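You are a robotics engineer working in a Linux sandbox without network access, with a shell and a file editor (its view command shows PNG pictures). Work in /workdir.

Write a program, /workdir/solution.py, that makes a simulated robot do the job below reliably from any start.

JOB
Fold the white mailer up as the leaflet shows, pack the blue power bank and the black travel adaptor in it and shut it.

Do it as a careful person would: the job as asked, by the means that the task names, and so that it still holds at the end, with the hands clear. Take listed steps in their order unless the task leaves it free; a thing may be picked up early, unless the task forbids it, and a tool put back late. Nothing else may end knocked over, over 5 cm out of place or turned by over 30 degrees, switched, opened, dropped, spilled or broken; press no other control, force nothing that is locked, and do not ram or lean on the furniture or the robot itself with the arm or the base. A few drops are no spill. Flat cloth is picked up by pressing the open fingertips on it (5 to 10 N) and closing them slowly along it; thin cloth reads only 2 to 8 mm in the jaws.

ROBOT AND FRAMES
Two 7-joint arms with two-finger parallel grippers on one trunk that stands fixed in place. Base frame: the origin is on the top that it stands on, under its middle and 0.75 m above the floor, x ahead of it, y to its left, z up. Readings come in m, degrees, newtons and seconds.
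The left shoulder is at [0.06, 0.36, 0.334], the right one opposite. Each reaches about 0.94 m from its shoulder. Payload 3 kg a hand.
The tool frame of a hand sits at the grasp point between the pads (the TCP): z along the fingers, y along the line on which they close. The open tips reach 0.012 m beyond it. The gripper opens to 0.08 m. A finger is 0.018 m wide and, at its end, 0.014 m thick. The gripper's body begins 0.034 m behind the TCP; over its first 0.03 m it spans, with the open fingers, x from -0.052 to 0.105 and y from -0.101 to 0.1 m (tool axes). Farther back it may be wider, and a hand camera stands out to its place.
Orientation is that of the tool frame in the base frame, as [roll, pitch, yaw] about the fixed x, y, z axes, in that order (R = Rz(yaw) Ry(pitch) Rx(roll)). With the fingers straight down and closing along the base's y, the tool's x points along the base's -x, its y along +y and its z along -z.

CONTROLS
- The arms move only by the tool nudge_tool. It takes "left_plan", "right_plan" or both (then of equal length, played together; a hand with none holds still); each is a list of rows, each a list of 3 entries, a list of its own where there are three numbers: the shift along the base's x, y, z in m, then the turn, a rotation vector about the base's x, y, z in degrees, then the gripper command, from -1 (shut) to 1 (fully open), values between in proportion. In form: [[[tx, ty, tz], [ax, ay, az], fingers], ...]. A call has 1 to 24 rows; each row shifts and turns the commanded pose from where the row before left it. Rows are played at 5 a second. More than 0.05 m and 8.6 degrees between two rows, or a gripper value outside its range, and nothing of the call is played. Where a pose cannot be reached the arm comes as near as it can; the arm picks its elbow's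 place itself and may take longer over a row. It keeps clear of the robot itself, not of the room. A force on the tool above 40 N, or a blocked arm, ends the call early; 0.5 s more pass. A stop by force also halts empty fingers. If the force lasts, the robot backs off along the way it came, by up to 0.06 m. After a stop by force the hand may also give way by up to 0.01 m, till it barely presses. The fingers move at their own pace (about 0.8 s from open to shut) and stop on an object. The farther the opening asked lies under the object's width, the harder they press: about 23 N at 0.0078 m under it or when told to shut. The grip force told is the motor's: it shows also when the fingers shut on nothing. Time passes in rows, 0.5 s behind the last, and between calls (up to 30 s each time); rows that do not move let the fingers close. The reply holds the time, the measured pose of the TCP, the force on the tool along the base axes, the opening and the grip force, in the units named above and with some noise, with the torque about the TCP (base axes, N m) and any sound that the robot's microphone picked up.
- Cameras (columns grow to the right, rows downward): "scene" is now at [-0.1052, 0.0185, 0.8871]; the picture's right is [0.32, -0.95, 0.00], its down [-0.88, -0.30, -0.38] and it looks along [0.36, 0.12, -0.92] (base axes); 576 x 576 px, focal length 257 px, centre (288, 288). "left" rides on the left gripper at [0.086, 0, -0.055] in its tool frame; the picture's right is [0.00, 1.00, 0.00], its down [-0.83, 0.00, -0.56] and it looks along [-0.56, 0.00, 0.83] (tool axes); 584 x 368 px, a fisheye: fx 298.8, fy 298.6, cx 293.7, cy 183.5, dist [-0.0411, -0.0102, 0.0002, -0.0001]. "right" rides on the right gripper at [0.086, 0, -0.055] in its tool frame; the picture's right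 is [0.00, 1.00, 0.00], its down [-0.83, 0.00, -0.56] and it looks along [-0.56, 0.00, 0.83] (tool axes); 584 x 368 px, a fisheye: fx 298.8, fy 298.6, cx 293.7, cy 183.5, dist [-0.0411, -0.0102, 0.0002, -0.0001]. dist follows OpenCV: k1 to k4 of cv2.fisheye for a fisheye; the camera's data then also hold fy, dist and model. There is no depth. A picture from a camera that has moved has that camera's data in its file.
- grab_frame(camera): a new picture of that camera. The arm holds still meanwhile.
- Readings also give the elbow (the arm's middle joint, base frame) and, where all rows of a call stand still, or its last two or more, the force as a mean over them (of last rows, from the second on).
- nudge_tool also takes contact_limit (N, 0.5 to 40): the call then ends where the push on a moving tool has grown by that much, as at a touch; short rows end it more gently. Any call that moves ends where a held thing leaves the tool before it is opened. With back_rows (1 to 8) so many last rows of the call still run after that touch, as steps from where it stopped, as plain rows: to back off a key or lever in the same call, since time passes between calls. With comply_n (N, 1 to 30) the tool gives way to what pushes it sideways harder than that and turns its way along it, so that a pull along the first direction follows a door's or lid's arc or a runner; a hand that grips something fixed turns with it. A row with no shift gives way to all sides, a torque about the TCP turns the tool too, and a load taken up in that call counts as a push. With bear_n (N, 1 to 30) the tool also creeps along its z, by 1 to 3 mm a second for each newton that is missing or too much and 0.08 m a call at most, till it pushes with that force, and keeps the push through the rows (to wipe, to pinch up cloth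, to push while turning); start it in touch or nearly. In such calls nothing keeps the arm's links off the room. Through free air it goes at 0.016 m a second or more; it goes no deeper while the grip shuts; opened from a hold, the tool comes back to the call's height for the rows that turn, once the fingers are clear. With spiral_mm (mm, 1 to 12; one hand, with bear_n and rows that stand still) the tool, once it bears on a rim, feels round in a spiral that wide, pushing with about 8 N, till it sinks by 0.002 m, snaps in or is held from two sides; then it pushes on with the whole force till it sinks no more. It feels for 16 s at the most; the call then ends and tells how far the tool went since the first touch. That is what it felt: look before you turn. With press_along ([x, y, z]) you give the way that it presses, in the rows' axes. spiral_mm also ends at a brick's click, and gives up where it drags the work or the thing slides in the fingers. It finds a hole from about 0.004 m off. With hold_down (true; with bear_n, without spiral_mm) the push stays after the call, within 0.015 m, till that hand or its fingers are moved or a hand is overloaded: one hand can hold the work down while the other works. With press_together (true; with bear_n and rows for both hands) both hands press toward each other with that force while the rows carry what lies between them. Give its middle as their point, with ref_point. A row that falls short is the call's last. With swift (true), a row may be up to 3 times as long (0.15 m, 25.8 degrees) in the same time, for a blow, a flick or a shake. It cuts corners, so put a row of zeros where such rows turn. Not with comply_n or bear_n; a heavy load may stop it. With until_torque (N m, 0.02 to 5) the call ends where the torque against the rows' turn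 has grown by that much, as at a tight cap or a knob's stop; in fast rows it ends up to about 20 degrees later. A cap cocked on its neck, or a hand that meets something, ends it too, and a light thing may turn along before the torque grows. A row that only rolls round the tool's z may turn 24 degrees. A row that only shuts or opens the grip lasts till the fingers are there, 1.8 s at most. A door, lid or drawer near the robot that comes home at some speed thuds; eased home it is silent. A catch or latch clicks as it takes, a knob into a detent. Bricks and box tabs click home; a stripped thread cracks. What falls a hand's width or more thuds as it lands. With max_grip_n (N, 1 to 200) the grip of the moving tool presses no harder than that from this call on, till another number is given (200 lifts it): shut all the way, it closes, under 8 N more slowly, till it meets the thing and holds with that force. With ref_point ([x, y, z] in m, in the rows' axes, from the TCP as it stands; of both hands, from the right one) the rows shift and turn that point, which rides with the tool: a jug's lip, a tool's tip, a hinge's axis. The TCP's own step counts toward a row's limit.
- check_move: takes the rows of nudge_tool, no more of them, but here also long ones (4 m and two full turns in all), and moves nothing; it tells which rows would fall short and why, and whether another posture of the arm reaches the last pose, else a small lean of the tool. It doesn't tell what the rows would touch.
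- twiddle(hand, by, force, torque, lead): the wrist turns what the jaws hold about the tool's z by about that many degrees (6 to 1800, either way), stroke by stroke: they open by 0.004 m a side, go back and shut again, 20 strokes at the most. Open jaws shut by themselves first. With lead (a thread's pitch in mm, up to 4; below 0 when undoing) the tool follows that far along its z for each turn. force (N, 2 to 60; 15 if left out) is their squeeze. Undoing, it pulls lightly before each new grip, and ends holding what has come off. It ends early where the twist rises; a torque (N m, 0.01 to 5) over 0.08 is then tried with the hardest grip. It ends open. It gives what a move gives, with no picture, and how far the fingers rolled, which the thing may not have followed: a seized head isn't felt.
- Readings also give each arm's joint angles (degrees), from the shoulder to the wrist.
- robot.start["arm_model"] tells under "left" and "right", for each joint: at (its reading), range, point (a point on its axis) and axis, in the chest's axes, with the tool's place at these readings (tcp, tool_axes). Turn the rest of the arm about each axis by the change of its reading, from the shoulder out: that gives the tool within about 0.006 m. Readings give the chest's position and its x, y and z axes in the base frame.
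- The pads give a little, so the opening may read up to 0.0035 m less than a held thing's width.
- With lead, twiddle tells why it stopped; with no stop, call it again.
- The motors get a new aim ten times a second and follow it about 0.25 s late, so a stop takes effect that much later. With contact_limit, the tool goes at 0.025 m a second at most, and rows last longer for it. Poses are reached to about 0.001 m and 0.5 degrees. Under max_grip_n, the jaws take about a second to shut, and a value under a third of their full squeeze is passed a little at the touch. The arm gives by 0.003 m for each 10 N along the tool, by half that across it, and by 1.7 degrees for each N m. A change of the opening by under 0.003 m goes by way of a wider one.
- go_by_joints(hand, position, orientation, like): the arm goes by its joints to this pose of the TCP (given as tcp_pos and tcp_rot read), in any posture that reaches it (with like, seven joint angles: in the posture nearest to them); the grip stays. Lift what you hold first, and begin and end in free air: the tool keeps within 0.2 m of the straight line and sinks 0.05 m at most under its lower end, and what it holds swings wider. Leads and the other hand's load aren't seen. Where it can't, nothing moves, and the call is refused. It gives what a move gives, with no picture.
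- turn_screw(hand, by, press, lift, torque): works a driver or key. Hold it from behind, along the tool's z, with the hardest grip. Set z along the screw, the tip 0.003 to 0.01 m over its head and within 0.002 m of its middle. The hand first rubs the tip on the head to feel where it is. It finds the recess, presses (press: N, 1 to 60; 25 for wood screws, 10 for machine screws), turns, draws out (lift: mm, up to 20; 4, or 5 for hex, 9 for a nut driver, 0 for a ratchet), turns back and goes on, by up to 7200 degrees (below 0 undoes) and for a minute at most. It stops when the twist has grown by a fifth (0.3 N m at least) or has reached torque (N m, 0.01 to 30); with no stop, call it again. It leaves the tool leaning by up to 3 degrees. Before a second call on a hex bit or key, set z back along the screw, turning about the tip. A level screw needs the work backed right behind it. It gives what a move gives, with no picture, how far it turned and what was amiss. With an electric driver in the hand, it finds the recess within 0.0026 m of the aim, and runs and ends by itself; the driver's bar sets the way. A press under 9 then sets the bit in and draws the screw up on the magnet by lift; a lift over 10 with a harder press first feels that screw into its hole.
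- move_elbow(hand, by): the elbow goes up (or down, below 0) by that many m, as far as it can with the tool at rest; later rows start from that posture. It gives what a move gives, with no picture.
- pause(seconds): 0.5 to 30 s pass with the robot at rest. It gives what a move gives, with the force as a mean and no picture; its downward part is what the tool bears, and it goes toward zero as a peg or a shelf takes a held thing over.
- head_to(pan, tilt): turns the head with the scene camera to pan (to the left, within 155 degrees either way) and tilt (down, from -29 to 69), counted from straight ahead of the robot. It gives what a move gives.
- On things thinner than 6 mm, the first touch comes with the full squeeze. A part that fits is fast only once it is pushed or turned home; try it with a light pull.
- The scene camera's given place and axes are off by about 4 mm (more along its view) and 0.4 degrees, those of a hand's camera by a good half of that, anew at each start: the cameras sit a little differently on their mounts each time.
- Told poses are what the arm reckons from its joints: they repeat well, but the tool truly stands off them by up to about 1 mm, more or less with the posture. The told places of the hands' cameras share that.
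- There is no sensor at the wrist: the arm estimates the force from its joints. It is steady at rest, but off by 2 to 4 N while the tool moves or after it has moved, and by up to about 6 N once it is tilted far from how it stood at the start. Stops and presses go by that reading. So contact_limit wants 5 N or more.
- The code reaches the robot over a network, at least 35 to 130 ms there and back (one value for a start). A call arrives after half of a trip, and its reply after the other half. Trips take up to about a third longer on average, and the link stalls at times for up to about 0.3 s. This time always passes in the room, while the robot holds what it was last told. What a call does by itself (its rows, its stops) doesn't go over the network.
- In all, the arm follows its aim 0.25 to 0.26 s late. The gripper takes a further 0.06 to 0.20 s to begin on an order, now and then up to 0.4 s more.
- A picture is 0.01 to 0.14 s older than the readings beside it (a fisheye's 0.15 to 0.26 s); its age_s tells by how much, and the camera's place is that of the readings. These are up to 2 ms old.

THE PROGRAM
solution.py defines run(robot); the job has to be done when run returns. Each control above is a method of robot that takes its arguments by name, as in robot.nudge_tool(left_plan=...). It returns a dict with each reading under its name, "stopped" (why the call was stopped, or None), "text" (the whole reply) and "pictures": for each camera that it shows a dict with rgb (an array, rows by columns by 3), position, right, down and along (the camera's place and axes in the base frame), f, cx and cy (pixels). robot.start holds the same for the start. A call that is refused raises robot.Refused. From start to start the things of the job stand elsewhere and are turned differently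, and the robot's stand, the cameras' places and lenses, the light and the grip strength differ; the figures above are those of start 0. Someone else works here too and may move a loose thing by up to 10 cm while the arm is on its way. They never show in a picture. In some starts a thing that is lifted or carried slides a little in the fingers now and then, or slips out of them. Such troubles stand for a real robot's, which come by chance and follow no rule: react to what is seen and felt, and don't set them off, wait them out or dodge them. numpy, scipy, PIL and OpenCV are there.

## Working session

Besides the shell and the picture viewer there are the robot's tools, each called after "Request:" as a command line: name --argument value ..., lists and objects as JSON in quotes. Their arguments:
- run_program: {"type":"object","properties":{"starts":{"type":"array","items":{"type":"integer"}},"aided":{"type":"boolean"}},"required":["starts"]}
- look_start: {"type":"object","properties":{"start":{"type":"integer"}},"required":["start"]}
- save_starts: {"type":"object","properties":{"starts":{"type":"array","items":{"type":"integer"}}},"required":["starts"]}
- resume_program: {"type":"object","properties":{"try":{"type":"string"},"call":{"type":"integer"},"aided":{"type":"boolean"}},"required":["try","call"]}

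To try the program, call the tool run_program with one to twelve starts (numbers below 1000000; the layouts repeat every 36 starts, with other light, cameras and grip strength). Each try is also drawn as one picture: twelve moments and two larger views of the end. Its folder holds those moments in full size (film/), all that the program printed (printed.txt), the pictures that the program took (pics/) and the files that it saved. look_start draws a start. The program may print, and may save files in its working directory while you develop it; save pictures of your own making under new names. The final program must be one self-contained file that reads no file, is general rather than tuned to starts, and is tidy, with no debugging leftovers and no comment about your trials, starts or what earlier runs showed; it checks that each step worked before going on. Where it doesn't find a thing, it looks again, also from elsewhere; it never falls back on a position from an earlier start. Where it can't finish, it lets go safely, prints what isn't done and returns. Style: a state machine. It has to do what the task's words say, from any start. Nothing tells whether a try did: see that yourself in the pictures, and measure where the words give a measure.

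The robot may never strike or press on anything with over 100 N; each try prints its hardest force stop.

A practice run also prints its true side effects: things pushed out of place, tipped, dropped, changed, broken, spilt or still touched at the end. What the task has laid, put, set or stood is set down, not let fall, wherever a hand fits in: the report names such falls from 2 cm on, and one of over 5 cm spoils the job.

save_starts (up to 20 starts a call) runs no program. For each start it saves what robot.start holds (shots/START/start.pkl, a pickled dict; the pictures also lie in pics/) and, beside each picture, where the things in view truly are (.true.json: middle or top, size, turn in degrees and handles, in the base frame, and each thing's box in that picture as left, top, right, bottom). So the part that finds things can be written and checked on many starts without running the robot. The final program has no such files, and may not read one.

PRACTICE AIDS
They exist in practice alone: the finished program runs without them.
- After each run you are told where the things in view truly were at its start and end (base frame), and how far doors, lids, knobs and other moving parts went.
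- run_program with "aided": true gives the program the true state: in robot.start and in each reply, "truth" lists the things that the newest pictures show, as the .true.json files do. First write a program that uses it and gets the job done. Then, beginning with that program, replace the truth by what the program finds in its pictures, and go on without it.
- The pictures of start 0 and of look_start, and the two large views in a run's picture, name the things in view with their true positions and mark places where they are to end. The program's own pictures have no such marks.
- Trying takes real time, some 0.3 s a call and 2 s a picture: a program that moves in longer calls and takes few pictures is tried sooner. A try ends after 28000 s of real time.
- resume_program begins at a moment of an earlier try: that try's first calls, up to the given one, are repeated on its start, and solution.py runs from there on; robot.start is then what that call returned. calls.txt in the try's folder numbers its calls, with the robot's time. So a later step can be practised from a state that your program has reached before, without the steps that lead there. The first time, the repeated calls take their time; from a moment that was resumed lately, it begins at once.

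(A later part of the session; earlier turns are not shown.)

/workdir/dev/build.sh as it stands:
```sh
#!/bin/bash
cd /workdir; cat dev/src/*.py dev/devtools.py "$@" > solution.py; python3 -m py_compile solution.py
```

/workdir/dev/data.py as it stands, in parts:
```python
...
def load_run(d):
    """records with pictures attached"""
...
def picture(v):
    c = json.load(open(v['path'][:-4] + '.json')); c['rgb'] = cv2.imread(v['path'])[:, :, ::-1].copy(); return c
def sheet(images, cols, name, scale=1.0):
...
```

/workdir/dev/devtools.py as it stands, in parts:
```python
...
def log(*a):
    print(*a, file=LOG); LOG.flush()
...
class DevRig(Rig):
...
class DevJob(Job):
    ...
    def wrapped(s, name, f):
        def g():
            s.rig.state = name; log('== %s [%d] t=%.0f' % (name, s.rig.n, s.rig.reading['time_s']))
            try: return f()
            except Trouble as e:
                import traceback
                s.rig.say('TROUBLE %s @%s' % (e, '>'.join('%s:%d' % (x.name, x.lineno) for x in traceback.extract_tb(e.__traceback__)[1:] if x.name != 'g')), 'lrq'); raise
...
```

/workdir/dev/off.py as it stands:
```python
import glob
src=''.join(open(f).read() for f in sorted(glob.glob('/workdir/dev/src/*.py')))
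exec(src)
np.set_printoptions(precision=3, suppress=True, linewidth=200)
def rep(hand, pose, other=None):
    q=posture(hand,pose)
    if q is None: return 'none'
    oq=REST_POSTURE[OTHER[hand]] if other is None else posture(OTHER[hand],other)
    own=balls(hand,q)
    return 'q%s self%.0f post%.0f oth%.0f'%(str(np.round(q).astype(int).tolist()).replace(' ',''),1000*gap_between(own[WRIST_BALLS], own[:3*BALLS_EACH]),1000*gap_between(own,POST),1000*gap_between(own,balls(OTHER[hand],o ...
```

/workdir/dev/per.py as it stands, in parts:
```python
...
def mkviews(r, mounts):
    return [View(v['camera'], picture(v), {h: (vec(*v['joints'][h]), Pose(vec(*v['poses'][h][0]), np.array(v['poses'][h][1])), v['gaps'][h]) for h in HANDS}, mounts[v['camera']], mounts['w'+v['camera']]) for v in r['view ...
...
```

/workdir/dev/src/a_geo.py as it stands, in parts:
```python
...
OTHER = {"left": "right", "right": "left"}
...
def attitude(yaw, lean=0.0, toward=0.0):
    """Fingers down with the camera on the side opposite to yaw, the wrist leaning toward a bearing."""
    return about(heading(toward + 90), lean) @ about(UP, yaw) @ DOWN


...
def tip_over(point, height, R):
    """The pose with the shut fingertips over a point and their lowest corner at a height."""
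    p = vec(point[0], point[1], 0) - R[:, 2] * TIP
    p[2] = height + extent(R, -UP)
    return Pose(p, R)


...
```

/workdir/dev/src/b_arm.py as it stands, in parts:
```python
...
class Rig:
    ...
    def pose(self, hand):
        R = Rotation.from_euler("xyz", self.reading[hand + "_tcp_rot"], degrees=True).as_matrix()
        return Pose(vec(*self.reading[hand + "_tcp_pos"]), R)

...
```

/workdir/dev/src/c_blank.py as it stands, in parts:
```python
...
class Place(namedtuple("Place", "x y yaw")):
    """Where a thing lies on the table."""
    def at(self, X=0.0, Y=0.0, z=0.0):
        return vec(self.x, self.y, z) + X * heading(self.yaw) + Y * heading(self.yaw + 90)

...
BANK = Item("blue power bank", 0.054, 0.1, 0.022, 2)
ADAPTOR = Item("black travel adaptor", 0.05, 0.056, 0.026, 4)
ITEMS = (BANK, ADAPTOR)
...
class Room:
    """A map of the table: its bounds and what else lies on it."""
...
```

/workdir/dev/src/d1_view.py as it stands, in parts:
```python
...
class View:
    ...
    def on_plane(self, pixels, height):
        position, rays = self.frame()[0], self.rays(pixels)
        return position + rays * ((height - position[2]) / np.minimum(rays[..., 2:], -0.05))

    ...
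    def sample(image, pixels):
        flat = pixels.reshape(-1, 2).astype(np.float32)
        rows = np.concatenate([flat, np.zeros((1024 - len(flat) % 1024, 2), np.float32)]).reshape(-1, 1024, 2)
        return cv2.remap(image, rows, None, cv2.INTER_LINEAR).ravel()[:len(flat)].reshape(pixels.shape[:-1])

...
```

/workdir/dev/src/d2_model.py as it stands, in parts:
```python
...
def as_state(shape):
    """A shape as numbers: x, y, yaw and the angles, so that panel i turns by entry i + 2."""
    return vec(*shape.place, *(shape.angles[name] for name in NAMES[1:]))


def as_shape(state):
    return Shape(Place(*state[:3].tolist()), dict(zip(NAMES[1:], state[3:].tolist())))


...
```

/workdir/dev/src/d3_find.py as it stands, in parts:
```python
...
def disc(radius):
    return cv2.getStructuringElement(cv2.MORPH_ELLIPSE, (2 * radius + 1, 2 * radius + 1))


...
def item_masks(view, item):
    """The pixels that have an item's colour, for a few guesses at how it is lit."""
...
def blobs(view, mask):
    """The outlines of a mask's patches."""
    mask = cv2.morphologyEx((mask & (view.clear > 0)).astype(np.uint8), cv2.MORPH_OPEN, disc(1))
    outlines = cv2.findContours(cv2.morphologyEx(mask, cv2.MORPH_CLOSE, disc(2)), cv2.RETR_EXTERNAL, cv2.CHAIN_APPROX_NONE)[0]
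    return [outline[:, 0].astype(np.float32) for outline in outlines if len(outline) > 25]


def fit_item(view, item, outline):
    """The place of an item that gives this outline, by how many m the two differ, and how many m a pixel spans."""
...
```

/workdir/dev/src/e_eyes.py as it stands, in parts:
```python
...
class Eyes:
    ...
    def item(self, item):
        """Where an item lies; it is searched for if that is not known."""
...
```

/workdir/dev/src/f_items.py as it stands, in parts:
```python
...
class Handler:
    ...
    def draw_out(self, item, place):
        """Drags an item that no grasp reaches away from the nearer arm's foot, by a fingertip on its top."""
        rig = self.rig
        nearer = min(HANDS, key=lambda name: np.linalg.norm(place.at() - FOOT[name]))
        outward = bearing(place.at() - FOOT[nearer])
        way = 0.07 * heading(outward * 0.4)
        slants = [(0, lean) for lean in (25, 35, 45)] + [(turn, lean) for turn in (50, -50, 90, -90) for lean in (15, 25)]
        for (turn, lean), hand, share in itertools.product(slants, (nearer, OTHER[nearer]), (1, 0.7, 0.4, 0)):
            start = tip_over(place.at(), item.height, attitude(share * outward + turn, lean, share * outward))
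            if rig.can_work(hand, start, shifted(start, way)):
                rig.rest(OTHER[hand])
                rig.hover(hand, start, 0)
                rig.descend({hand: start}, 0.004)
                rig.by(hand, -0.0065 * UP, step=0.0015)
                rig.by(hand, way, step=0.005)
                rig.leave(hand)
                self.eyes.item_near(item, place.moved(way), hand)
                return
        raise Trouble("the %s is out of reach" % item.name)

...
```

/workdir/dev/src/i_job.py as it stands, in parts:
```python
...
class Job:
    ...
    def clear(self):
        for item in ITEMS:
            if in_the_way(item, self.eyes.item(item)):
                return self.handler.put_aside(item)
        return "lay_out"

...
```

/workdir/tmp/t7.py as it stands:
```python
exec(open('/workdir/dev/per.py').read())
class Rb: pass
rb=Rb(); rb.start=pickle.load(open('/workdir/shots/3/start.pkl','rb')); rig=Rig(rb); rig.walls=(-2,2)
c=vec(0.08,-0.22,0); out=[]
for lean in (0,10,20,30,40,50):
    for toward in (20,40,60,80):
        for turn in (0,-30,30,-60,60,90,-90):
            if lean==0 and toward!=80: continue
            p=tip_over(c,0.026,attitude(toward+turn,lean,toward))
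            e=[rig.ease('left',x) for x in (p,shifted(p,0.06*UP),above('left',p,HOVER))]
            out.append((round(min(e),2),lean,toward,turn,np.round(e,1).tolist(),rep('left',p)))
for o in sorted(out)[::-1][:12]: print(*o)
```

```bash
cd /workdir; sed -i "s/rig.ease('left',x) for x in (p,shifted(p,0.06\*UP),above('left',p,HOVER))/rig.ease('right',x) for x in (p,shifted(p,0.06*UP),above('right',p,HOVER))/; s/rep('left',p)/rep('right',p)/; s/for lean in (0,10,20,30,40,50)/for lean in (40,45,50,55,60,65)/; s/for turn in (0,-30,30,-60,60,90,-90)/for turn in (0,)/" tmp/t7.py; python3 tmp/t7.py
```

```text
1.0 65 60 0 [1.0, 1.0, 1.0] q[66,24,3,154,8,66,2] self73 post55 oth280
0.97 65 40 0 [1.0, 1.0, 1.0] q[52,24,6,157,16,64,3] self69 post57 oth312
0.93 60 60 0 [1.0, 0.9, 1.0] q[66,21,4,158,9,61,2] self64 post57 oth276
0.71 60 40 0 [1.0, 0.7, 1.0] q[53,20,6,160,18,59,2] self61 post58 oth325
0.66 55 60 0 [0.9, 0.7, 1.0] q[67,17,4,161,10,57,2] self55 post60 oth275
0.62 65 20 0 [0.9, 0.6, 1.0] q[39,23,8,161,26,61,2] self39 post80 oth349
0.51 55 80 0 [0.5, 0.7, 1.0] q[81,17,0,160,1,57,0] self56 post27 oth235
0.46 50 80 0 [0.7, 0.5, 1.0] q[81,14,0,164,1,52,0] self46 post41 oth240
0.44 55 40 0 [0.7, 0.4, 1.0] q[54,16,6,164,19,55,2] self53 post59 oth337
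0.38 50 60 0 [0.6, 0.4, 1.0] q[68,13,4,165,10,52,2] self46 post63 oth277
0.37 60 20 0 [0.7, 0.4, 1.0] q[41,19,9,164,28,57,1] self36 post79 oth356
0.17 50 40 0 [0.4, 0.2, 1.0] q[56,13,6,167,21,50,2] self45 post61 oth334
```

```bash
cd /workdir; python3 - <<'E'
p='/workdir/dev/src/f_items.py'; s=open(p).read()
s=s.replace('''        slants = [(0, lean) for lean in (25, 35, 45)] + [(turn, lean) for turn in (50, -50, 90, -90) for lean in (15, 25)]
        for (turn, lean), hand, share in itertools.product(slants, (nearer, OTHER[nearer]), (1, 0.7, 0.4, 0)):
            start = tip_over(place.at(), item.height, attitude(share * outward + turn, lean, share * outward))
''','''        for hand, lean, share in itertools.product((nearer, OTHER[nearer]), (25, 35, 45, 58), (1, 0.7, 0.4, 0)):
            start = tip_over(place.at(), item.height, attitude(share * outward, lean, share * outward))
''')
open(p,'w').write(s)
p='/workdir/dev/devtools.py'; s=open(p).read()
s=s.replace('''            s.rig.state = name; log(''','''            e = s.eyes; SNAPS[s.rig.n] = dict(state=name, mounts={c: m.tolist() for c, m in e.mounts.items()}, woods={c: m.tolist() for c, m in e.woods.items()}, table=e.room and tuple(map(float, e.room.table)), clutter=e.room and np.packbits(e.room.clutter).tobytes(), places={i.name: tuple(map(float, p)) for i, p in e.places.items()}, shape=e.shape and as_state(e.shape).tolist(), things=dict(s.rig.things), ang=dict(s.rig.ang), box=s.rig.box and tuple(s.rig.box), extra=getattr(s, 'notes', None)); pickle.dump(SNAPS, open('snaps.pkl', 'wb'))
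            s.rig.state = name; log(''')
s+='''
SNAPS = {}
def restore(rig, eyes, blob, n):
    import base64, zlib
    d = pickle.loads(zlib.decompress(base64.b64decode(blob))); rig.n = n
    for c in CAMERAS: eyes.mounts[c][:] = d['mounts'][c]; eyes.woods[c][:] = d['woods'][c]
    eyes.room = Room(d['table'], np.unpackbits(np.frombuffer(d['clutter'], np.uint8))[:Room.SHAPE[0] * Room.SHAPE[1]].reshape(Room.SHAPE) > 0)
    rig.walls = (d['table'][2] - 0.05, d['table'][3] + 0.05)
    eyes.places = {i: Place(*d['places'][i.name]) for i in ITEMS if i.name in d['places']}; eyes.shape = as_shape(np.array(d['shape']))
    rig.things = {**d['things'], **rig.things}; rig.ang = {**d['ang'], **rig.ang}; rig.box = rig.box or (d['box'] and Place(*d['box']))
    return d['state']
'''
open(p,'w').write(s)
E
cat > dev/res.py <<'E'
"""res.py RUN CALL EYES [STATE] [STOPSTATE]: builds a solution that resumes there"""
import sys, pickle, zlib, base64, os
run, n, eyes = sys.argv[1], int(sys.argv[2]), sys.argv[3]
S = pickle.load(open('/workdir/runs/%s/snaps.pkl' % run, 'rb'))
k = max(k for k in S if k <= n)
state = sys.argv[4] if len(sys.argv) > 4 and sys.argv[4] != '-' else S[k]['state']; stop = sys.argv[5] if len(sys.argv) > 5 else None
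open('/workdir/tmp/resume.py', 'w').write('''
def experiment(robot):
    rig = DevRig(robot); eyes = %s(rig); restore(rig, eyes, %r, %d); job = DevJob(rig, eyes)
    if %r: setattr(job, %r, lambda: 'done')
    job.run(%r)
''' % (eyes, base64.b64encode(zlib.compress(pickle.dumps(S[k]))), n, stop, stop, state))
os.system('/workdir/dev/build.sh /workdir/tmp/resume.py'); print(k, state)
E
cat dev/full_truth.py; dev/build.sh dev/full_truth.py
```

```text
def experiment(robot):
    rig = DevRig(robot); DevJob(rig, TruthEyes(rig)).run(); rig.look(); rig.say('end')
```

Request:
run_program --starts '[0,3]' --aided true

```text
start 0: the program ran to its end; ended at 159 s after 145 calls; force stops 0; side effects: none; picture: runs/068_start0/film.png
truly, at the start (base frame, m): white mailer middle [0.229, 0.227, 0.002], turned 122.0 degrees; blue power bank middle [0.151, -0.184, 0.011], turned -51.0 degrees; white mailer inside top [0.225, 0.225, 0.003], turned 122.0 degrees; black travel adaptor middle [0.314, 0.6, 0.013], turned -57.0 degrees; white mailer right front ear middle [0.249, 0.378, 0.002], turned to -0.0 degrees (shut 90.0, open 0.0); white mailer left inner wall middle [0.339, 0.049, 0.002], turned to 0.0 degrees (shut 90.0, open 0.0); white mailer left front ear middle [0.373, 0.178, 0.002], turned to -0.0 degrees (shut 90.0, open 0.0); white mailer left wall top middle [0.318, 0.083, 0.002], turned to 0.0 degrees (shut 90.0, open 0.0); white mailer front wall middle [0.312, 0.279, 0.002], turned to 0.0 degrees (shut 90.0, open 0.0); white mailer left outer wall middle [0.297, 0.117, 0.002], turned to 0.0 degrees (shut 90.0, open 0.0); white mailer right wall top middle [0.139, 0.371, 0.002], turned to 0.0 degrees (shut 90.0, open 0.0); white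 mailer right outer wall middle [0.16, 0.338, 0.002], turned to 0.0 degrees (shut 90.0, open 0.0); white mailer right inner wall middle [0.119, 0.405, 0.002], turned to 0.0 degrees (shut 90.0, open 0.0)
truly, at the end (base frame, m): white mailer middle [0.229, 0.227, 0.002], turned 122.0 degrees; blue power bank middle [0.151, -0.184, 0.011], turned -51.0 degrees; white mailer inside top [0.225, 0.225, 0.003], turned 122.0 degrees; black travel adaptor middle [0.314, 0.6, 0.013], turned -57.0 degrees; white mailer front wall middle [0.312, 0.279, 0.002], turned to 0.0 degrees (shut 90.0, open 0.0); white mailer right front ear middle [0.249, 0.378, 0.002], turned to -0.0 degrees (shut 90.0, open 0.0); white mailer left front ear middle [0.373, 0.178, 0.002], turned to -0.0 degrees (shut 90.0, open 0.0); white mailer right outer wall middle [0.16, 0.338, 0.002], turned to 0.0 degrees (shut 90.0, open 0.0); white mailer left outer wall middle [0.297, 0.117, 0.002], turned to 0.0 degrees (shut 90.0, open 0.0); white mailer left wall top middle [0.318, 0.083, 0.002], turned to 0.0 degrees (shut 90.0, open 0.0); white mailer left inner wall middle [0.339, 0.049, 0.002], turned to 0.0 degrees (shut 90.0, open 0.0); white mailer back wall middle [0.145, 0.175, 0.002], turned to -0.0 degrees (shut 90.0, open 0.0); white mailer right back ear middle [0.085, 0.276, 0.002], turned to 0.0 degrees (shut 90.0, open 0.0); white mailer left back ear middle [0.209, 0.076, 0.002], turned to 0.0 degrees (shut 90.0, open 0.0)
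truly, parts that move: white mailer right front ear turns from 90 (shut) to 0 (open) degrees: -0 at the start, -0 to -0 on the way, -0 at the end; white mailer left inner wall turns from 90 (shut) to 0 (open) degrees: 0 at the start, 0 to 0 on the way, 0 at the end; white mailer left front ear turns from 90 (shut) to 0 (open) degrees: -0 at the start, -0 to -0 on the way, -0 at the end; white mailer left wall top turns from 90 (shut) to 0 (open) degrees: 0 at the start, 0 to 0 on the way, 0 at the end; white mailer front wall turns from 90 (shut) to 0 (open) degrees: 0 at the start, 0 to 0 on the way, 0 at the end; white mailer left outer wall turns from 90 (shut) to 0 (open) degrees: 0 at the start, 0 to 0 on the way, 0 at the end; white mailer right wall top turns from 90 (shut) to 0 (open) degrees: 0 at the start, 0 to 0 on the way, 0 at the end; white mailer right outer wall turns from 90 (shut) to 0 (open) degrees: 0 at the start, 0 to 0 on the way, 0 at the end
While making room: the blue power bank is not where it was.
While making room: the blue power bank is not where it was.
While making room: the blue power bank is not where it was.
While making room: the blue power bank is not where it was.
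While making room: the blue power bank is not where it was.
While making room: the blue power bank is not where it was.
While making room: the blue power bank is not where it was.
While making room: the blue power bank is not where it was.
While making room: the blue power bank is not where it was.
Not done: making room, laying the blank out, creasing the tuck flap, folding the lid's wings, folding the back wall, folding the front wall, turning the left ears in, turning the right ears in, locking the right side, locking the left side, packing the power bank and the adaptor, shutting the lid.

start 3: the program ran to its end; ended at 1520 s after 944 calls; force stops 5, the hardest at 40 N; side effects: none; picture: runs/068_start3/film.png
truly, at the start (base frame, m): white mailer middle [0.175, 0.109, 0.002], turned 135.0 degrees; blue power bank middle [0.232, 0.538, 0.011], turned 89.0 degrees; white mailer inside top [0.172, 0.106, 0.003], turned 135.0 degrees; black travel adaptor middle [0.078, -0.22, 0.013], turned -169.0 degrees; yellow long-sleeved t-shirt middle [0.565, 0.044, 0.024], its own corners (two of the hem, then the upper outer ends) [[0.627, 0.084, 0.009], [0.631, 0.043, 0.006], [0.601, -0.035, 0.008], [0.488, 0.052, 0.006]], the middle of its top edge [0.589, -0.039, 0.006], 18% lying open; laundry tray middle [0.56, 0.19, 0.02], turned -90.0 degrees; white mailer left front ear middle [0.326, 0.094, 0.002], turned to -0.0 degrees (shut 90.0, open 0.0); red t-shirt middle [0.552, 0.34, 0.023], its own corners (two of the hem, then the upper outer ends) [[0.636, 0.308, 0.007], [0.553, 0.295, 0.026], [0.521, 0.387, 0.006], [0.629, 0.224, 0.006]], the middle of its top edge [0.461, 0.346, 0.008], 25% lying open; white mailer left inner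 wall middle [0.323, -0.039, 0.002], turned to 0.0 degrees (shut 90.0, open 0.0); white mailer left wall top middle [0.295, -0.011, 0.002], turned to 0.0 degrees (shut 90.0, open 0.0); white mailer left outer wall middle [0.267, 0.017, 0.002], turned to 0.0 degrees (shut 90.0, open 0.0)
truly, at the end (base frame, m): folded teal t-shirt middle [0.305, -0.398, 0.031], turned -89.0 degrees; folded teal t-shirt middle [0.313, -0.394, 0.01], turned -91.0 degrees; red t-shirt middle [0.558, 0.339, 0.023], its own corners (two of the hem, then the upper outer ends) [[0.642, 0.308, 0.007], [0.559, 0.294, 0.025], [0.526, 0.385, 0.006], [0.637, 0.224, 0.006]], the middle of its top edge [0.466, 0.343, 0.008], 25% lying open; white mailer right wall top middle [0.372, -0.094, 0.075], turned to 81.0 degrees (shut 90.0, open 0.0); white mailer left wall top middle [0.369, 0.086, 0.075], turned to 80.7 degrees (shut 90.0, open 0.0); laundry tray middle [0.57, 0.189, 0.02], turned -89.0 degrees; white mailer right outer wall middle [0.372, -0.097, 0.038], turned to 89.7 degrees (shut 90.0, open 0.0); white mailer right lid wing middle [0.377, -0.086, 0.045], turned to 89.2 degrees (shut 90.0, open 0.0); white mailer right inner wall middle [0.372, -0.09, 0.04], turned to 98.3 degrees (shut 90.0, open 0.0); white mailer left outer wall middle [0.369, 0.09, 0.038], turned to 89.7 degrees (shut 90.0, open 0.0); white mailer right front ear middle [0.338, -0.095, 0.037], turned to 89.6 degrees (shut 90.0, open 0.0); white mailer left lid wing middle [0.373, 0.079, 0.045], turned to 89.2 degrees (shut 90.0, open 0.0); white mailer left inner wall middle [0.369, 0.083, 0.04], turned to 98.6 degrees (shut 90.0, open 0.0); white mailer left front ear middle [0.334, 0.086, 0.037], turned to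 89.6 degrees (shut 90.0, open 0.0); white mailer lid middle [0.374, -0.004, 0.072], turned to 93.8 degrees (shut 90.0, open 0.0); white mailer back wall middle [0.433, -0.003, 0.038], turned to 88.4 degrees (shut 90.0, open 0.0)
truly, parts that move: white mailer left front ear turns from 90 (shut) to 0 (open) degrees: -0 at the start, -0.7 to 147.1 on the way, 89.6 at the end; white mailer left inner wall turns from 90 (shut) to 0 (open) degrees: 0 at the start, 0 to 106.1 on the way, 98.6 at the end; white mailer left wall top turns from 90 (shut) to 0 (open) degrees: 0 at the start, 0 to 99.3 on the way, 80.7 at the end; white mailer left outer wall turns from 90 (shut) to 0 (open) degrees: 0 at the start, -0.1 to 90.3 on the way, 89.7 at the end; white mailer left back ear turns from 90 (shut) to 0 (open) degrees: 0 at the start, -1.6 to 153.5 on the way, 89.5 at the end; white mailer left lid wing turns from 90 (shut) to 0 (open) degrees: 0 at the start, -0.2 to 153.4 on the way, 89.2 at the end; white mailer front wall turns from 90 (shut) to 0 (open) degrees: 0 at the start, 0 to 134.6 on the way, 88.8 at the end; white mailer right front ear turns from 90 (shut) to 0 (open) degrees: -0 at the start, -0.7 to 147.1 on the way, 89.6 at the end
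While making room: a move was stopped or fell short.
While making room: the black travel adaptor is not where it was.
While locking the right side: the side did not stay up.
While packing the power bank and the adaptor: the blue power bank slipped out of the fingers.
While packing the power bank and the adaptor: the black travel adaptor is not where it was.
Done.
```

```bash
cd /workdir; cut -c1-210 runs/068_start3/log.txt | grep -v "^\[[0-9]*\]   \(push\|drag\|prise\|bend\|take\|drop\)" | grep -v "^== lay_out" | head -150; head -8 runs/068_start0/log.txt | cut -c1-250
```

```text
== survey [0] t=0
[15] blank t=22 0.176,0.109,134.8 err 1.3,0.7,-0.4
  table [-0.105  0.735 -0.575  0.975]
  item blue  0.232,0.539,91 err 0.5,0.7,2.0 
  item black 0.079,-0.219,8 err 1.2,0.7,-2.5 
== clear [15] t=22
  item black 0.137,-0.182,10 err 0.7,-0.5,-1.5 
[23]   draw_out t=41 | box 175,109,135 
== clear [23] t=41
  item black 0.135,-0.181,10 err -0.6,-0.5,-1.0 
[31]   pick t=53 | box 175,109,135 
   [33] nudge_tool stopped in row 16 (right hand): the arm was blocked (hand on something outside); the commanded pose is now the the right wrist leant on something, up to 45 N hardest press of base, trunk or a
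   [34] nudge_tool  hardest press of base, trunk or arm so far: 39 N
[34] TROUBLE a move was stopped or fell short @clear:1869>put_aside:1272>park:1260>carry:1245>must:285 t=63 | l [420,360,260] F[0,-1,0] g80 q[-1,-28,1,158,1,50,-1] | r [538,-392,106] F[0,0,-1] g50 q[12,32,-17,1
   [35] nudge_tool  heard: thud hardest press of base, trunk or arm so far: 39 N
   [36] nudge_tool  hardest press of base, trunk or arm so far: 39 N
   [37] nudge_tool  hardest press of base, trunk or arm so far: 39 N
== clear [37] t=66
   [38] go_by_joints  hardest press of base, trunk or arm so far: 39 N
   [39] nudge_tool  hardest press of base, trunk or arm so far: 39 N
   [40] pause  hardest press of base, trunk or arm so far: 39 N
  item black None None 
[41] TROUBLE the black travel adaptor is not where it was @clear:1869>put_aside:1271>pick:1223>item_near:1082 t=73 | l [420,360,260] F[0,0,2] g80 q[-1,-28,1,158,1,50,0] | r [134,-174,102] F[-1,0,0] g80 q[58,-5,
   [42] nudge_tool  hardest press of base, trunk or arm so far: 39 N
   [43] nudge_tool  hardest press of base, trunk or arm so far: 39 N
   [44] nudge_tool  hardest press of base, trunk or arm so far: 39 N
== clear [44] t=77
   [45] nudge_tool  hardest press of base, trunk or arm so far: 39 N
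   [46] go_by_joints  hardest press of base, trunk or arm so far: 39 N
   [47] go_by_joints  hardest press of base, trunk or arm so far: 39 N
   [48] pause  hardest press of base, trunk or arm so far: 39 N
  item black 0.531,-0.404,10 err 1.0,-0.6,1.5 
   [52] go_by_joints  hardest press of base, trunk or arm so far: 39 N
   [53] go_by_joints  hardest press of base, trunk or arm so far: 39 N
   [54] pause  hardest press of base, trunk or arm so far: 39 N
[55] blank t=86 0.176,0.109,135.1 err 0.9,0.5,0.1
   [56] go_by_joints  hardest press of base, trunk or arm so far: 39 N
   [57] nudge_tool  hardest press of base, trunk or arm so far: 39 N
   [58] nudge_tool  hardest press of base, trunk or arm so far: 39 N
   [59] nudge_tool  hardest press of base, trunk or arm so far: 39 N
   [60] nudge_tool  hardest press of base, trunk or arm so far: 39 N
   [61] nudge_tool  hardest press of base, trunk or arm so far: 39 N
   [62] go_by_joints  hardest press of base, trunk or arm so far: 39 N
   [63] pause  hardest press of base, trunk or arm so far: 39 N
[64] blank t=102 0.130,0.143,150.3 err 1.2,0.9,-0.2
   [65] go_by_joints  hardest press of base, trunk or arm so far: 39 N
   [66] nudge_tool  hardest press of base, trunk or arm so far: 39 N
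   [67] nudge_tool  hardest press of base, trunk or arm so far: 39 N
   [68] nudge_tool  hardest press of base, trunk or arm so far: 39 N
   [69] nudge_tool  hardest press of base, trunk or arm so far: 39 N
   [70] go_by_joints  hardest press of base, trunk or arm so far: 39 N
   [71] pause  hardest press of base, trunk or arm so far: 39 N
[72] blank t=119 0.145,0.072,145.3 err 1.0,0.2,-0.1
   [73] go_by_joints  hardest press of base, trunk or arm so far: 39 N
   [74] nudge_tool  hardest press of base, trunk or arm so far: 39 N
   [75] nudge_tool  hardest press of base, trunk or arm so far: 39 N
   [76] nudge_tool  hardest press of base, trunk or arm so far: 39 N
   [77] nudge_tool  hardest press of base, trunk or arm so far: 39 N
   [78] nudge_tool  hardest press of base, trunk or arm so far: 39 N
   [79] nudge_tool  hardest press of base, trunk or arm so far: 39 N
   [80] go_by_joints  hardest press of base, trunk or arm so far: 39 N
   [81] pause  hardest press of base, trunk or arm so far: 39 N
[82] blank t=139 0.140,0.131,172.8 err 1.2,0.3,-0.1
   [83] go_by_joints  hardest press of base, trunk or arm so far: 39 N
   [84] nudge_tool  hardest press of base, trunk or arm so far: 39 N
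   [85] nudge_tool  hardest press of base, trunk or arm so far: 39 N
   [86] nudge_tool  hardest press of base, trunk or arm so far: 39 N
   [87] nudge_tool  hardest press of base, trunk or arm so far: 39 N
   [88] nudge_tool  hardest press of base, trunk or arm so far: 39 N
   [89] nudge_tool  hardest press of base, trunk or arm so far: 39 N
   [90] go_by_joints  hardest press of base, trunk or arm so far: 39 N
   [91] pause  hardest press of base, trunk or arm so far: 39 N
[92] blank t=158 0.107,0.181,-159.9 err 0.7,0.3,-0.0
   [93] go_by_joints  hardest press of base, trunk or arm so far: 39 N
   [94] nudge_tool  hardest press of base, trunk or arm so far: 39 N
   [95] nudge_tool  hardest press of base, trunk or arm so far: 39 N
   [96] nudge_tool  hardest press of base, trunk or arm so far: 39 N
   [97] nudge_tool  hardest press of base, trunk or arm so far: 39 N
   [98] go_by_joints  hardest press of base, trunk or arm so far: 39 N
   [99] pause  hardest press of base, trunk or arm so far: 39 N
[100] blank t=173 0.122,0.145,-160.0 err 0.6,0.3,0.1
   [101] go_by_joints  hardest press of base, trunk or arm so far: 39 N
   [102] nudge_tool  hardest press of base, trunk or arm so far: 39 N
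   [103] nudge_tool  hardest press of base, trunk or arm so far: 39 N
   [104] nudge_tool  hardest press of base, trunk or arm so far: 39 N
   [105] nudge_tool stopped in row 6 (right hand): the force on the tool passed its limit at 40 N (the readings are from after the hardest press of base, trunk or arm so far: 39 N
   [106] nudge_tool  hardest press of base, trunk or arm so far: 39 N
   [107] nudge_tool  hardest press of base, trunk or arm so far: 39 N
   [108] nudge_tool  hardest press of base, trunk or arm so far: 39 N
   [109] nudge_tool  hardest press of base, trunk or arm so far: 39 N
   [110] go_by_joints  hardest press of base, trunk or arm so far: 39 N
   [111] pause  hardest press of base, trunk or arm so far: 39 N
[112] blank t=195 0.050,0.196,-144.5 err 1.3,0.5,-0.2
   [113] go_by_joints  hardest press of base, trunk or arm so far: 39 N
   [114] nudge_tool  hardest press of base, trunk or arm so far: 39 N
   [115] nudge_tool  hardest press of base, trunk or arm so far: 39 N
   [116] nudge_tool  hardest press of base, trunk or arm so far: 39 N
   [117] nudge_tool  hardest press of base, trunk or arm so far: 39 N
   [118] go_by_joints  hardest press of base, trunk or arm so far: 39 N
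   [119] pause  hardest press of base, trunk or arm so far: 39 N
[120] blank t=212 0.078,0.148,-149.0 err 1.3,0.7,0.0
   [121] go_by_joints  hardest press of base, trunk or arm so far: 39 N
   [122] nudge_tool  hardest press of base, trunk or arm so far: 39 N
   [123] nudge_tool  hardest press of base, trunk or arm so far: 39 N
   [124] nudge_tool  hardest press of base, trunk or arm so far: 39 N
   [125] nudge_tool  hardest press of base, trunk or arm so far: 39 N
   [126] nudge_tool  hardest press of base, trunk or arm so far: 39 N
   [127] go_by_joints  hardest press of base, trunk or arm so far: 39 N
   [128] pause  hardest press of base, trunk or arm so far: 39 N
[129] blank t=229 0.022,0.175,-137.4 err 1.4,0.0,0.0
   [130] go_by_joints  hardest press of base, trunk or arm so far: 39 N
   [131] nudge_tool  hardest press of base, trunk or arm so far: 39 N
   [132] nudge_tool  hardest press of base, trunk or arm so far: 39 N
   [133] nudge_tool  hardest press of base, trunk or arm so far: 39 N
   [134] nudge_tool  hardest press of base, trunk or arm so far: 39 N
   [135] nudge_tool  hardest press of base, trunk or arm so far: 39 N
   [136] go_by_joints  hardest press of base, trunk or arm so far: 39 N
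   [137] pause  hardest press of base, trunk or arm so far: 39 N
[138] blank t=246 -0.027,0.211,-126.1 err 1.8,0.3,-0.1
   [139] go_by_joints  hardest press of base, trunk or arm so far: 39 N
   [140] nudge_tool  hardest press of base, trunk or arm so far: 39 N
   [141] nudge_tool  hardest press of base, trunk or arm so far: 39 N
   [142] nudge_tool  hardest press of base, trunk or arm so far: 39 N
   [143] nudge_tool  hardest press of base, trunk or arm so far: 39 N
   [144] nudge_tool  hardest press of base, trunk or arm so far: 39 N
   [145] go_by_joints  hardest press of base, trunk or arm so far: 39 N
   [146] pause  hardest press of base, trunk or arm so far: 39 N
[147] blank t=267 0.074,0.060,-130.1 err 1.4,0.5,0.1
   [148] go_by_joints  hardest press of base, trunk or arm so far: 39 N
   [149] nudge_tool  hardest press of base, trunk or arm so far: 39 N
   [150] nudge_tool  hardest press of base, trunk or arm so far: 39 N
   [151] nudge_tool  hardest press of base, trunk or arm so far: 39 N
   [152] nudge_tool  hardest press of base, trunk or arm so far: 39 N
   [153] nudge_tool  hardest press of base, trunk or arm so far: 39 N
   [154] go_by_joints  hardest press of base, trunk or arm so far: 39 N
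   [155] pause  hardest press of base, trunk or arm so far: 39 N
[156] blank t=286 0.013,0.094,-118.7 err 2.2,1.1,-0.1
   [157] go_by_joints  hardest press of base, trunk or arm so far: 39 N
   [158] nudge_tool  hardest press of base, trunk or arm so far: 39 N
   [159] nudge_tool  hardest press of base, trunk or arm so far: 39 N
   [160] nudge_tool  hardest press of base, trunk or arm so far: 39 N
   [161] nudge_tool  hardest press of base, trunk or arm so far: 39 N
   [162] nudge_tool  hardest press of base, trunk or arm so far: 39 N
   [163] nudge_tool  hardest press of base, trunk or arm so far: 39 N
   [164] go_by_joints  hardest press of base, trunk or arm so far: 39 N
   [165] pause  hardest press of base, trunk or arm so far: 39 N
[166] blank t=306 0.014,0.133,-92.6 err 1.7,1.3,-0.2
   [167] go_by_joints  hardest press of base, trunk or arm so far: 39 N
   [168] nudge_tool  hardest press of base, trunk or arm so far: 39 N
   [169] nudge_tool  hardest press of base, trunk or arm so far: 39 N
== survey [0] t=0
[15] blank t=22 0.228,0.229,121.9 err -1.1,1.3,0.1
  table [-0.435  0.405 -0.565  0.985]
  item blue  0.151,-0.184,128 err 0.2,0.4,-0.5 
  item black 0.314,0.600,124 err 0.5,-0.2,1.0 
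== clear [15] t=22
  item blue  None None 
[20] TROUBLE the blue power bank is not where it was @clear:1869>put_aside:1271>pick:1223>item_near:1082 t=32 | l [157,-179,97] F[0,1,0] g80 q[59,23,16,129,71,33,48] | r [420,-360,260] F[0,0,1] g80 q[0,-28,0,158,0,50,0] | box 229,227,122 
```

View /workdir/runs/068_start3/film.png

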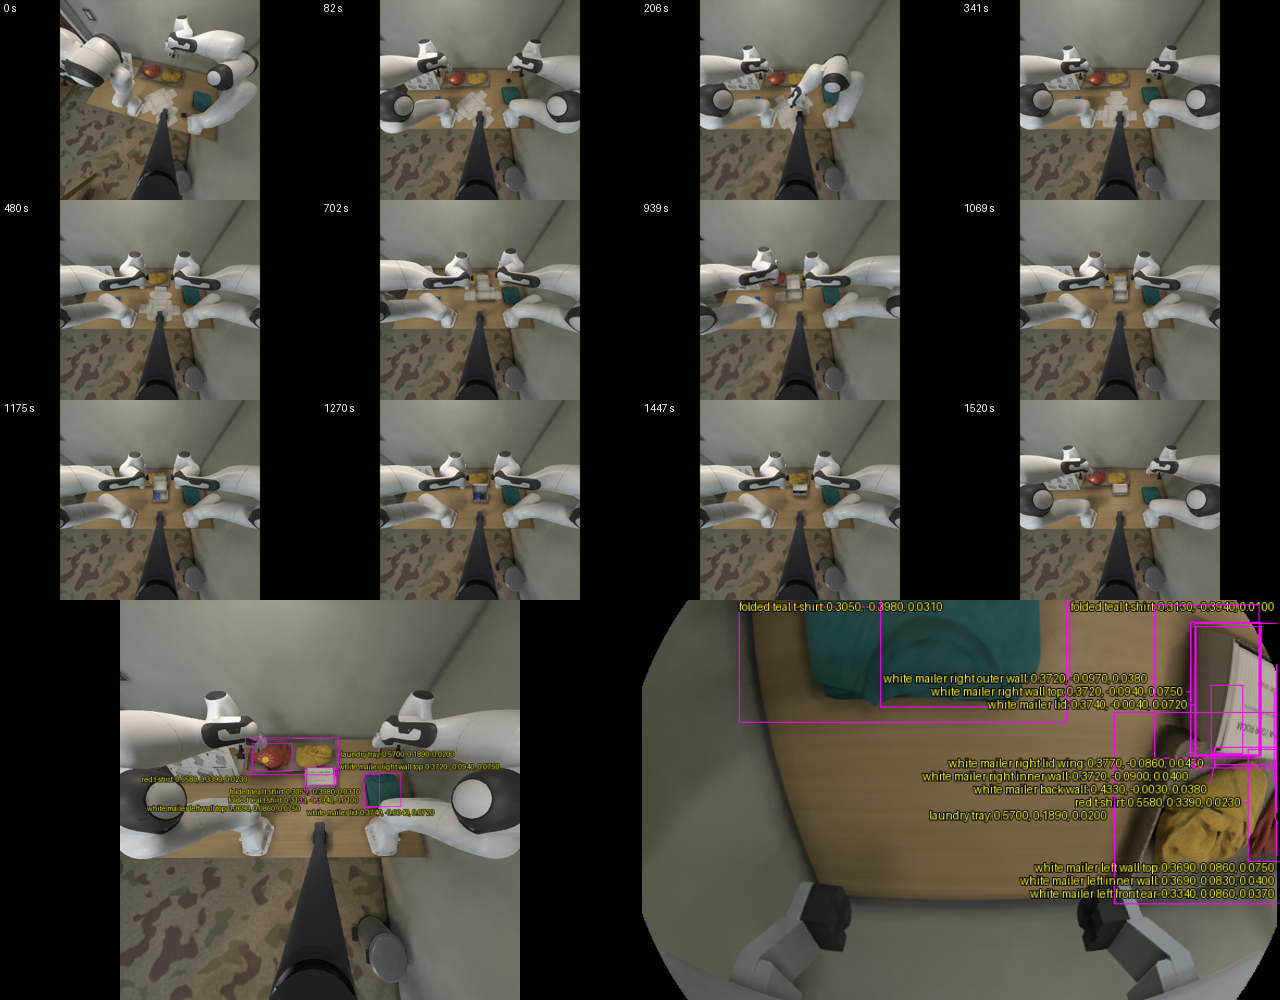

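```bash
cd /workdir; sed -i "s/extra = ' '.join(l for l in r\['text'\].split('\\\\n') if not l.startswith((/extra = ' '.join(l for l in r['text'].split('\\\\n') if not l.startswith(('hardest press',/" dev/devtools.py; cat > dev/lg.sh <<'E'
#!/bin/bash
# lg.sh RUN [FROMSTATE]
sed 's/hardest press of base.*//; s/; the commanded pose.*//; s/(the readings are.*//; s/ | box / |/; s/ lt=0 / /' /workdir/runs/$1/log.txt | grep -v "^   \[[0-9]*\] [a-z_]* *$" | sed -n "/^== ${2:-survey}/,\$p" | grep -v "^\[[0-9]*\]   \(push\|drag\|prise\|bend\|take\|drop\|turn_ear\|carry\|pick\|gather\)" | grep -v "^== " | cut -c1-${3:-190}
E
chmod +x dev/lg.sh; dev/lg.sh 068_start3 tuck | sed 's/ lw=8[0-9] / /; s/ rw=8[0-9]//; s/ T=[56][0-9] / /; s/ [lr][fb]e=\(8[5-9]\|90\)//g'
```

```text
[228] SHAPE t=412 |43,3,-91 
   [239] nudge_tool stopped in row 12 (right hand): the force on the tool changed by as much as was asked
[255] SHAPE t=457 |41,4,-92 T=60
[268] SHAPE t=480 |117,2,-93 T=59
   [274] nudge_tool stopped in row 6 (left hand): the force on the tool passed its limit at 40 N 
[291] SHAPE t=525 |116,2,-93 T=59
[320] SHAPE t=580 |298,-41,-90 B=68 L=-75 T=59
   [329] nudge_tool stopped in row 5 (right hand): the force on the tool passed its limit at 40 N 
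   [331] nudge_tool stopped in row 3 (right hand): the force on the tool passed its limit at 40 N 
   [335] nudge_tool stopped in row 12 (right hand): the force on the tool changed by as much as was asked
[351] SHAPE t=636 |302,-42,-88 B=67 F=76 L=-76 T=59
[385] SHAPE t=702 |300,-43,-88 B=68 F=76 L=-78
[403] SHAPE t=724 |295,74,-90 B=67 F=76 L=-78
[437] SHAPE t=788 |294,74,-90 B=68 F=76 L=-79
   [453] nudge_tool stopped in row 4 (right hand): the force on the tool changed by as much as was asked
[460]   lift_side t=831 |300,73,-87 B=86 F=85 L=-80 ri=-2 ro=3 rt=6
[463] SHAPE t=832 |300,73,-87 B=86 F=85 L=-80 ri=-2 ro=3 rt=6
[463] TROUBLE the side did not stay up @right_side:1941>fold_right_side:1742>fold_side:1737 t=832 | l [296,165,75] F[3,0,23] g4 q[36,0,3,172,0,7,-33] | r [292,-167,113] F[1,0,-1] g0 q[33,-12
[475] SHAPE t=845 |299,73,-87 B=70 F=76 L=-80 lbe=82 ri=-2 ro=3 rt=6
   [491] nudge_tool stopped in row 12 (right hand): the force on the tool changed by as much as was asked
[498]   lift_side t=889 |299,75,-86 B=88 F=86 L=-80 lbe=83 ro=23 rt=10
[501] SHAPE t=890 |299,75,-86 B=88 F=86 L=-80 lbe=83 ro=23 rt=10
   [513] nudge_tool stopped in row 3 (right hand): the held thing left the tool
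   [516] nudge_tool stopped in row 4 (right hand): the held thing left the tool
   [523] nudge_tool  heard: click, click 
[525]   roll_side t=931 |299,74,-87 B=89 F=87 L=-81 lbe=82 ri=99 rt=80
[533] SHAPE t=940 |298,74,-86 B=88 F=86 L=-81 lbe=78 ri=99 ro=90 rt=80
   [548] nudge_tool stopped in row 11 (left hand): the force on the tool changed by as much as was asked
   [552] nudge_tool stopped in row 5 (left hand): the force on the tool passed its limit at 40 N 
[557]   lift_side t=984 |322,-57,-90 B=87 F=90 lo=24 lt=9 ri=99 ro=90 rt=80
[560] SHAPE t=985 |322,-57,-90 B=87 F=90 L=-81 lo=24 lt=9 ri=99 ro=90 rt=80
   [572] nudge_tool stopped in row 3 (left hand): the held thing left the tool
   [580] nudge_tool  heard: click, click 
[582]   roll_side t=1023 |323,-57,-90 B=87 F=89 li=99 lo=90 lt=80 ri=99 ro=90 rt=81
[593] SHAPE t=1036 |280,-1,-90 B=87 F=89 L=-80 li=99 lo=90 lt=80 ri=99 ro=90 rt=81
  item blue  0.232,0.539,88 err -0.4,0.9,-0.5 
   [605] nudge_tool stopped in row 6 (left hand): the force on the tool changed by as much as was asked
[607]   set_down t=1061 |280,-1,-90 B=87 L=-80 ri=99 ro=90 rt=81
  item blue  0.180,0.720,162 err 0.3,0.3,-0.5 
[609]   pack t=1062 |280,-1,-90 B=87 L=-80 ri=99 ro=90 rt=81
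[616] SHAPE t=1069 |280,-1,-90 B=87 F=89 L=-80 li=99 lo=90 lt=80 ri=99 ro=90 rt=81
  item blue  0.180,0.722,162 err 0.4,1.7,-0.5 
   [626] nudge_tool stopped in row 11 (left hand): the held thing left the tool
[630] TROUBLE the blue power bank slipped out of the fingers @pack:1958>pack:1284>carry:1248 t=1103 | l [289,161,114] F[1,1,1] g0 q[-1,-16,53,172,35,22,17] | r [421,-359,260] F[0,0,-1] g80 q
[639] SHAPE t=1112 |280,-1,-90 B=87 F=89 L=-80 li=99 lo=90 lt=80 ri=99 ro=90 rt=81
  item blue  None None 
  item blue  0.244,0.686,170 err 0.2,1.6,-1.5 
  item blue  0.244,0.685,172 err 0.2,1.3,0.0 
   [667] nudge_tool stopped in row 9 (left hand): the force on the tool changed by as much as was asked
[671]   pack t=1168 |280,-1,-90 B=87 F=89 L=-80 li=99 lt=80 ri=99 ro=90 rt=81
[678] SHAPE t=1175 |280,-1,-90 B=87 F=89 L=-80 li=99 lo=90 lt=80 ri=99 ro=90 rt=81
  packed blue  -0.026 0.004 0.014 -91.0 0
  item black None None 
[683] TROUBLE the black travel adaptor is not where it was @pack:1958>pack:1282>pick:1223>item_near:1082 t=1182 | l [420,360,260] F[0,1,1] g80 q[0,-28,0,158,0,50,0] | r [531,-404,98] F[0,-1,
[693] SHAPE t=1191 |280,-1,-90 B=87 F=89 L=-80 li=99 lo=90 lt=80 ri=99 ro=90 rt=81
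  packed blue  -0.026 0.004 0.014 -91.0 0
  item black 0.529,-0.404,99 err -0.9,-0.8,1.0 
  item black 0.533,-0.404,98 err 2.7,-0.8,-0.5 
   [714] nudge_tool stopped in row 10 (right hand): the force on the tool changed by as much as was asked
[717]   pack t=1235 |280,-3,-90 B=87 F=89 L=-80 li=99 lt=80 ri=99 ro=90 rt=81
[724] SHAPE t=1242 |280,-3,-90 B=87 F=89 L=-80 li=99 lo=90 lt=80 ri=99 ro=90 rt=81
  packed blue  -0.026 0.005 0.014 -91.0 0
  packed black 0.030 0.006 0.016 -91.0 0
[733]   raise_lid t=1262 |276,-3,-91 B=87 L=-4 li=99 lo=90 lt=80 ri=99 rt=81
[740] SHAPE t=1270 |276,-3,-91 B=87 F=89 L=-4 li=99 lo=90 lt=80 ri=99 ro=90 rt=81
[766]   tuck_lid t=1304 |289,-3,-91 F=89 L=41 T=44 li=99 lo=90 lt=80 ri=99 ro=90 rt=81
[773] SHAPE t=1310 |289,-3,-91 B=88 F=89 L=41 T=44 li=99 lo=90 lt=80 ri=99 ro=90 rt=81
[794]   tuck_lid t=1338 |311,-2,-91 B=89 F=89 L=42 T=38 lo=90 lt=80 ri=99 ro=90 rt=81
[801] SHAPE t=1343 |311,-2,-91 B=89 F=89 L=42 T=38 li=99 lo=90 lt=80 ri=99 ro=90 rt=81
[822]   tuck_lid t=1372 |333,-3,-91 B=89 F=89 L=43 T=36 lo=90 lt=80 ri=99 ro=90 rt=81
[829] SHAPE t=1378 |333,-3,-91 B=89 F=89 L=43 T=36 li=99 lo=90 lt=80 ri=99 ro=90 rt=81
[850]   tuck_lid t=1407 |354,-3,-90 B=89 F=89 L=43 T=36 lo=90 lt=80 ri=99 ro=90 rt=81
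[857] SHAPE t=1412 |354,-3,-90 B=89 F=89 L=43 T=36 li=99 lo=90 lt=80 ri=99 ro=90 rt=81
[878]   tuck_lid t=1441 |364,-3,-90 B=89 F=89 L=43 T=36 li=99 lo=90 lt=80 ri=99 ro=90 rt=81
[885] SHAPE t=1446 |364,-3,-90 B=89 F=89 L=43 T=36 li=99 lo=90 lt=80 ri=99 ro=90 rt=81
[906]   tuck_lid t=1476 |371,-4,-89 B=89 F=89 L=43 T=39 lo=90 lt=80 ri=98 ro=90 rt=81
[913] SHAPE t=1482 |371,-4,-89 B=89 F=89 L=43 T=39 li=99 lo=90 lt=80 ri=98 ro=90 rt=81
[934]   tuck_lid t=1510 |370,-4,-89 B=88 F=89 L=94 T=86 lo=90 lt=81 ri=98 ro=90 rt=81
[941] SHAPE t=1516 |370,-4,-89 B=88 F=89 L=94 T=86 li=99 lo=90 lt=81 ri=98 ro=90 rt=81
[944] end t=1520 | l [420,360,260] F[0,-1,0] g80 | r [421,-360,260] F[1,-1,-1] g80 |370,-4,-89 B=88 L=94 li=99 lo=90 lt=81 ri=98 ro=90 rt=81
```

```bash
cd /workdir; ls -l --time-style=full-iso runs/068_start3/pics/*.png | awk '{print $7,$9}' | sed -n '1p;20p;60p;100p;140p;$p' | cut -c1-8,19-; ls runs/068_start3/pics/*.png | wc -l; sed -n '1,3p;740p' runs/068_start3/calls.txt | cut -c1-150; cat > tmp/t8.py <<'E'
exec(open('/workdir/dev/per.py').read())
R=load_run('runs/068_start0'); r=[x for x in R if x['kind']=='item'][0]; a=mkviews(r,r['mounts'])[0]
R=load_run('runs/068_start3'); L=[x for x in R if x['kind']=='item' and x['n'] in(41,683)]
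V=[a]+[mkviews(r,r['mounts'])[0] for r in L]
for v,it in zip(V,(BANK,ADAPTOR,ADAPTOR)):
    for m in item_masks(v,it):
        for o in blobs(v,m):
            top=v.on_plane(o,it.height); ar=cv2.contourArea(cv2.convexHull(top[:, :2].astype(np.float32))) / (it.width * it.length)
            if 0.3<ar<4: print(it.name[:5],top.mean(0),'%.1f/%.1f/%.1f/%.2f'%(ar,*(1000*np.array(fit_item(v,it,o)[1:])),(v.sample(cv2.erode(v.clear, disc(2)), o) < 0.5).mean()))
sheet([v.picture['rgb']*(0.6+0.4*v.clear[...,None]) for v in V],3,'a',0.8)
E
python3 tmp/t8.py
```

```text
00:00:00 runs/068_start3/pics/000_left.png
00:00:00 runs/068_start3/pics/114_scene.png
00:00:00 runs/068_start3/pics/387_left.png
00:00:00 runs/068_start3/pics/680_right.png
00:00:00 runs/068_start3/pics/897_left.png
00:00:00 runs/068_start3/pics/985_scene.png
154
1 1.4 s head_to
2 2.1 s nudge_tool
3 4.8 s go_by_joints
740 1269.8 s grab_frame
blue  [ 0.148 -0.185  0.022] 0.9/2.3/0.6/0.19
blue  [ 0.148 -0.185  0.022] 0.9/2.4/0.6/0.18
black [ 0.535 -0.407  0.026] 0.9/3.2/0.5/0.00
black [ 0.71  -0.343  0.026] 1.4/36.9/1.1/0.08
black [ 0.534 -0.411  0.026] 0.9/3.0/0.5/0.00
black [ 0.706 -0.363  0.026] 0.4/26.3/1.0/0.04
black [ 0.541 -0.419  0.026] 0.6/7.8/0.5/0.00
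```

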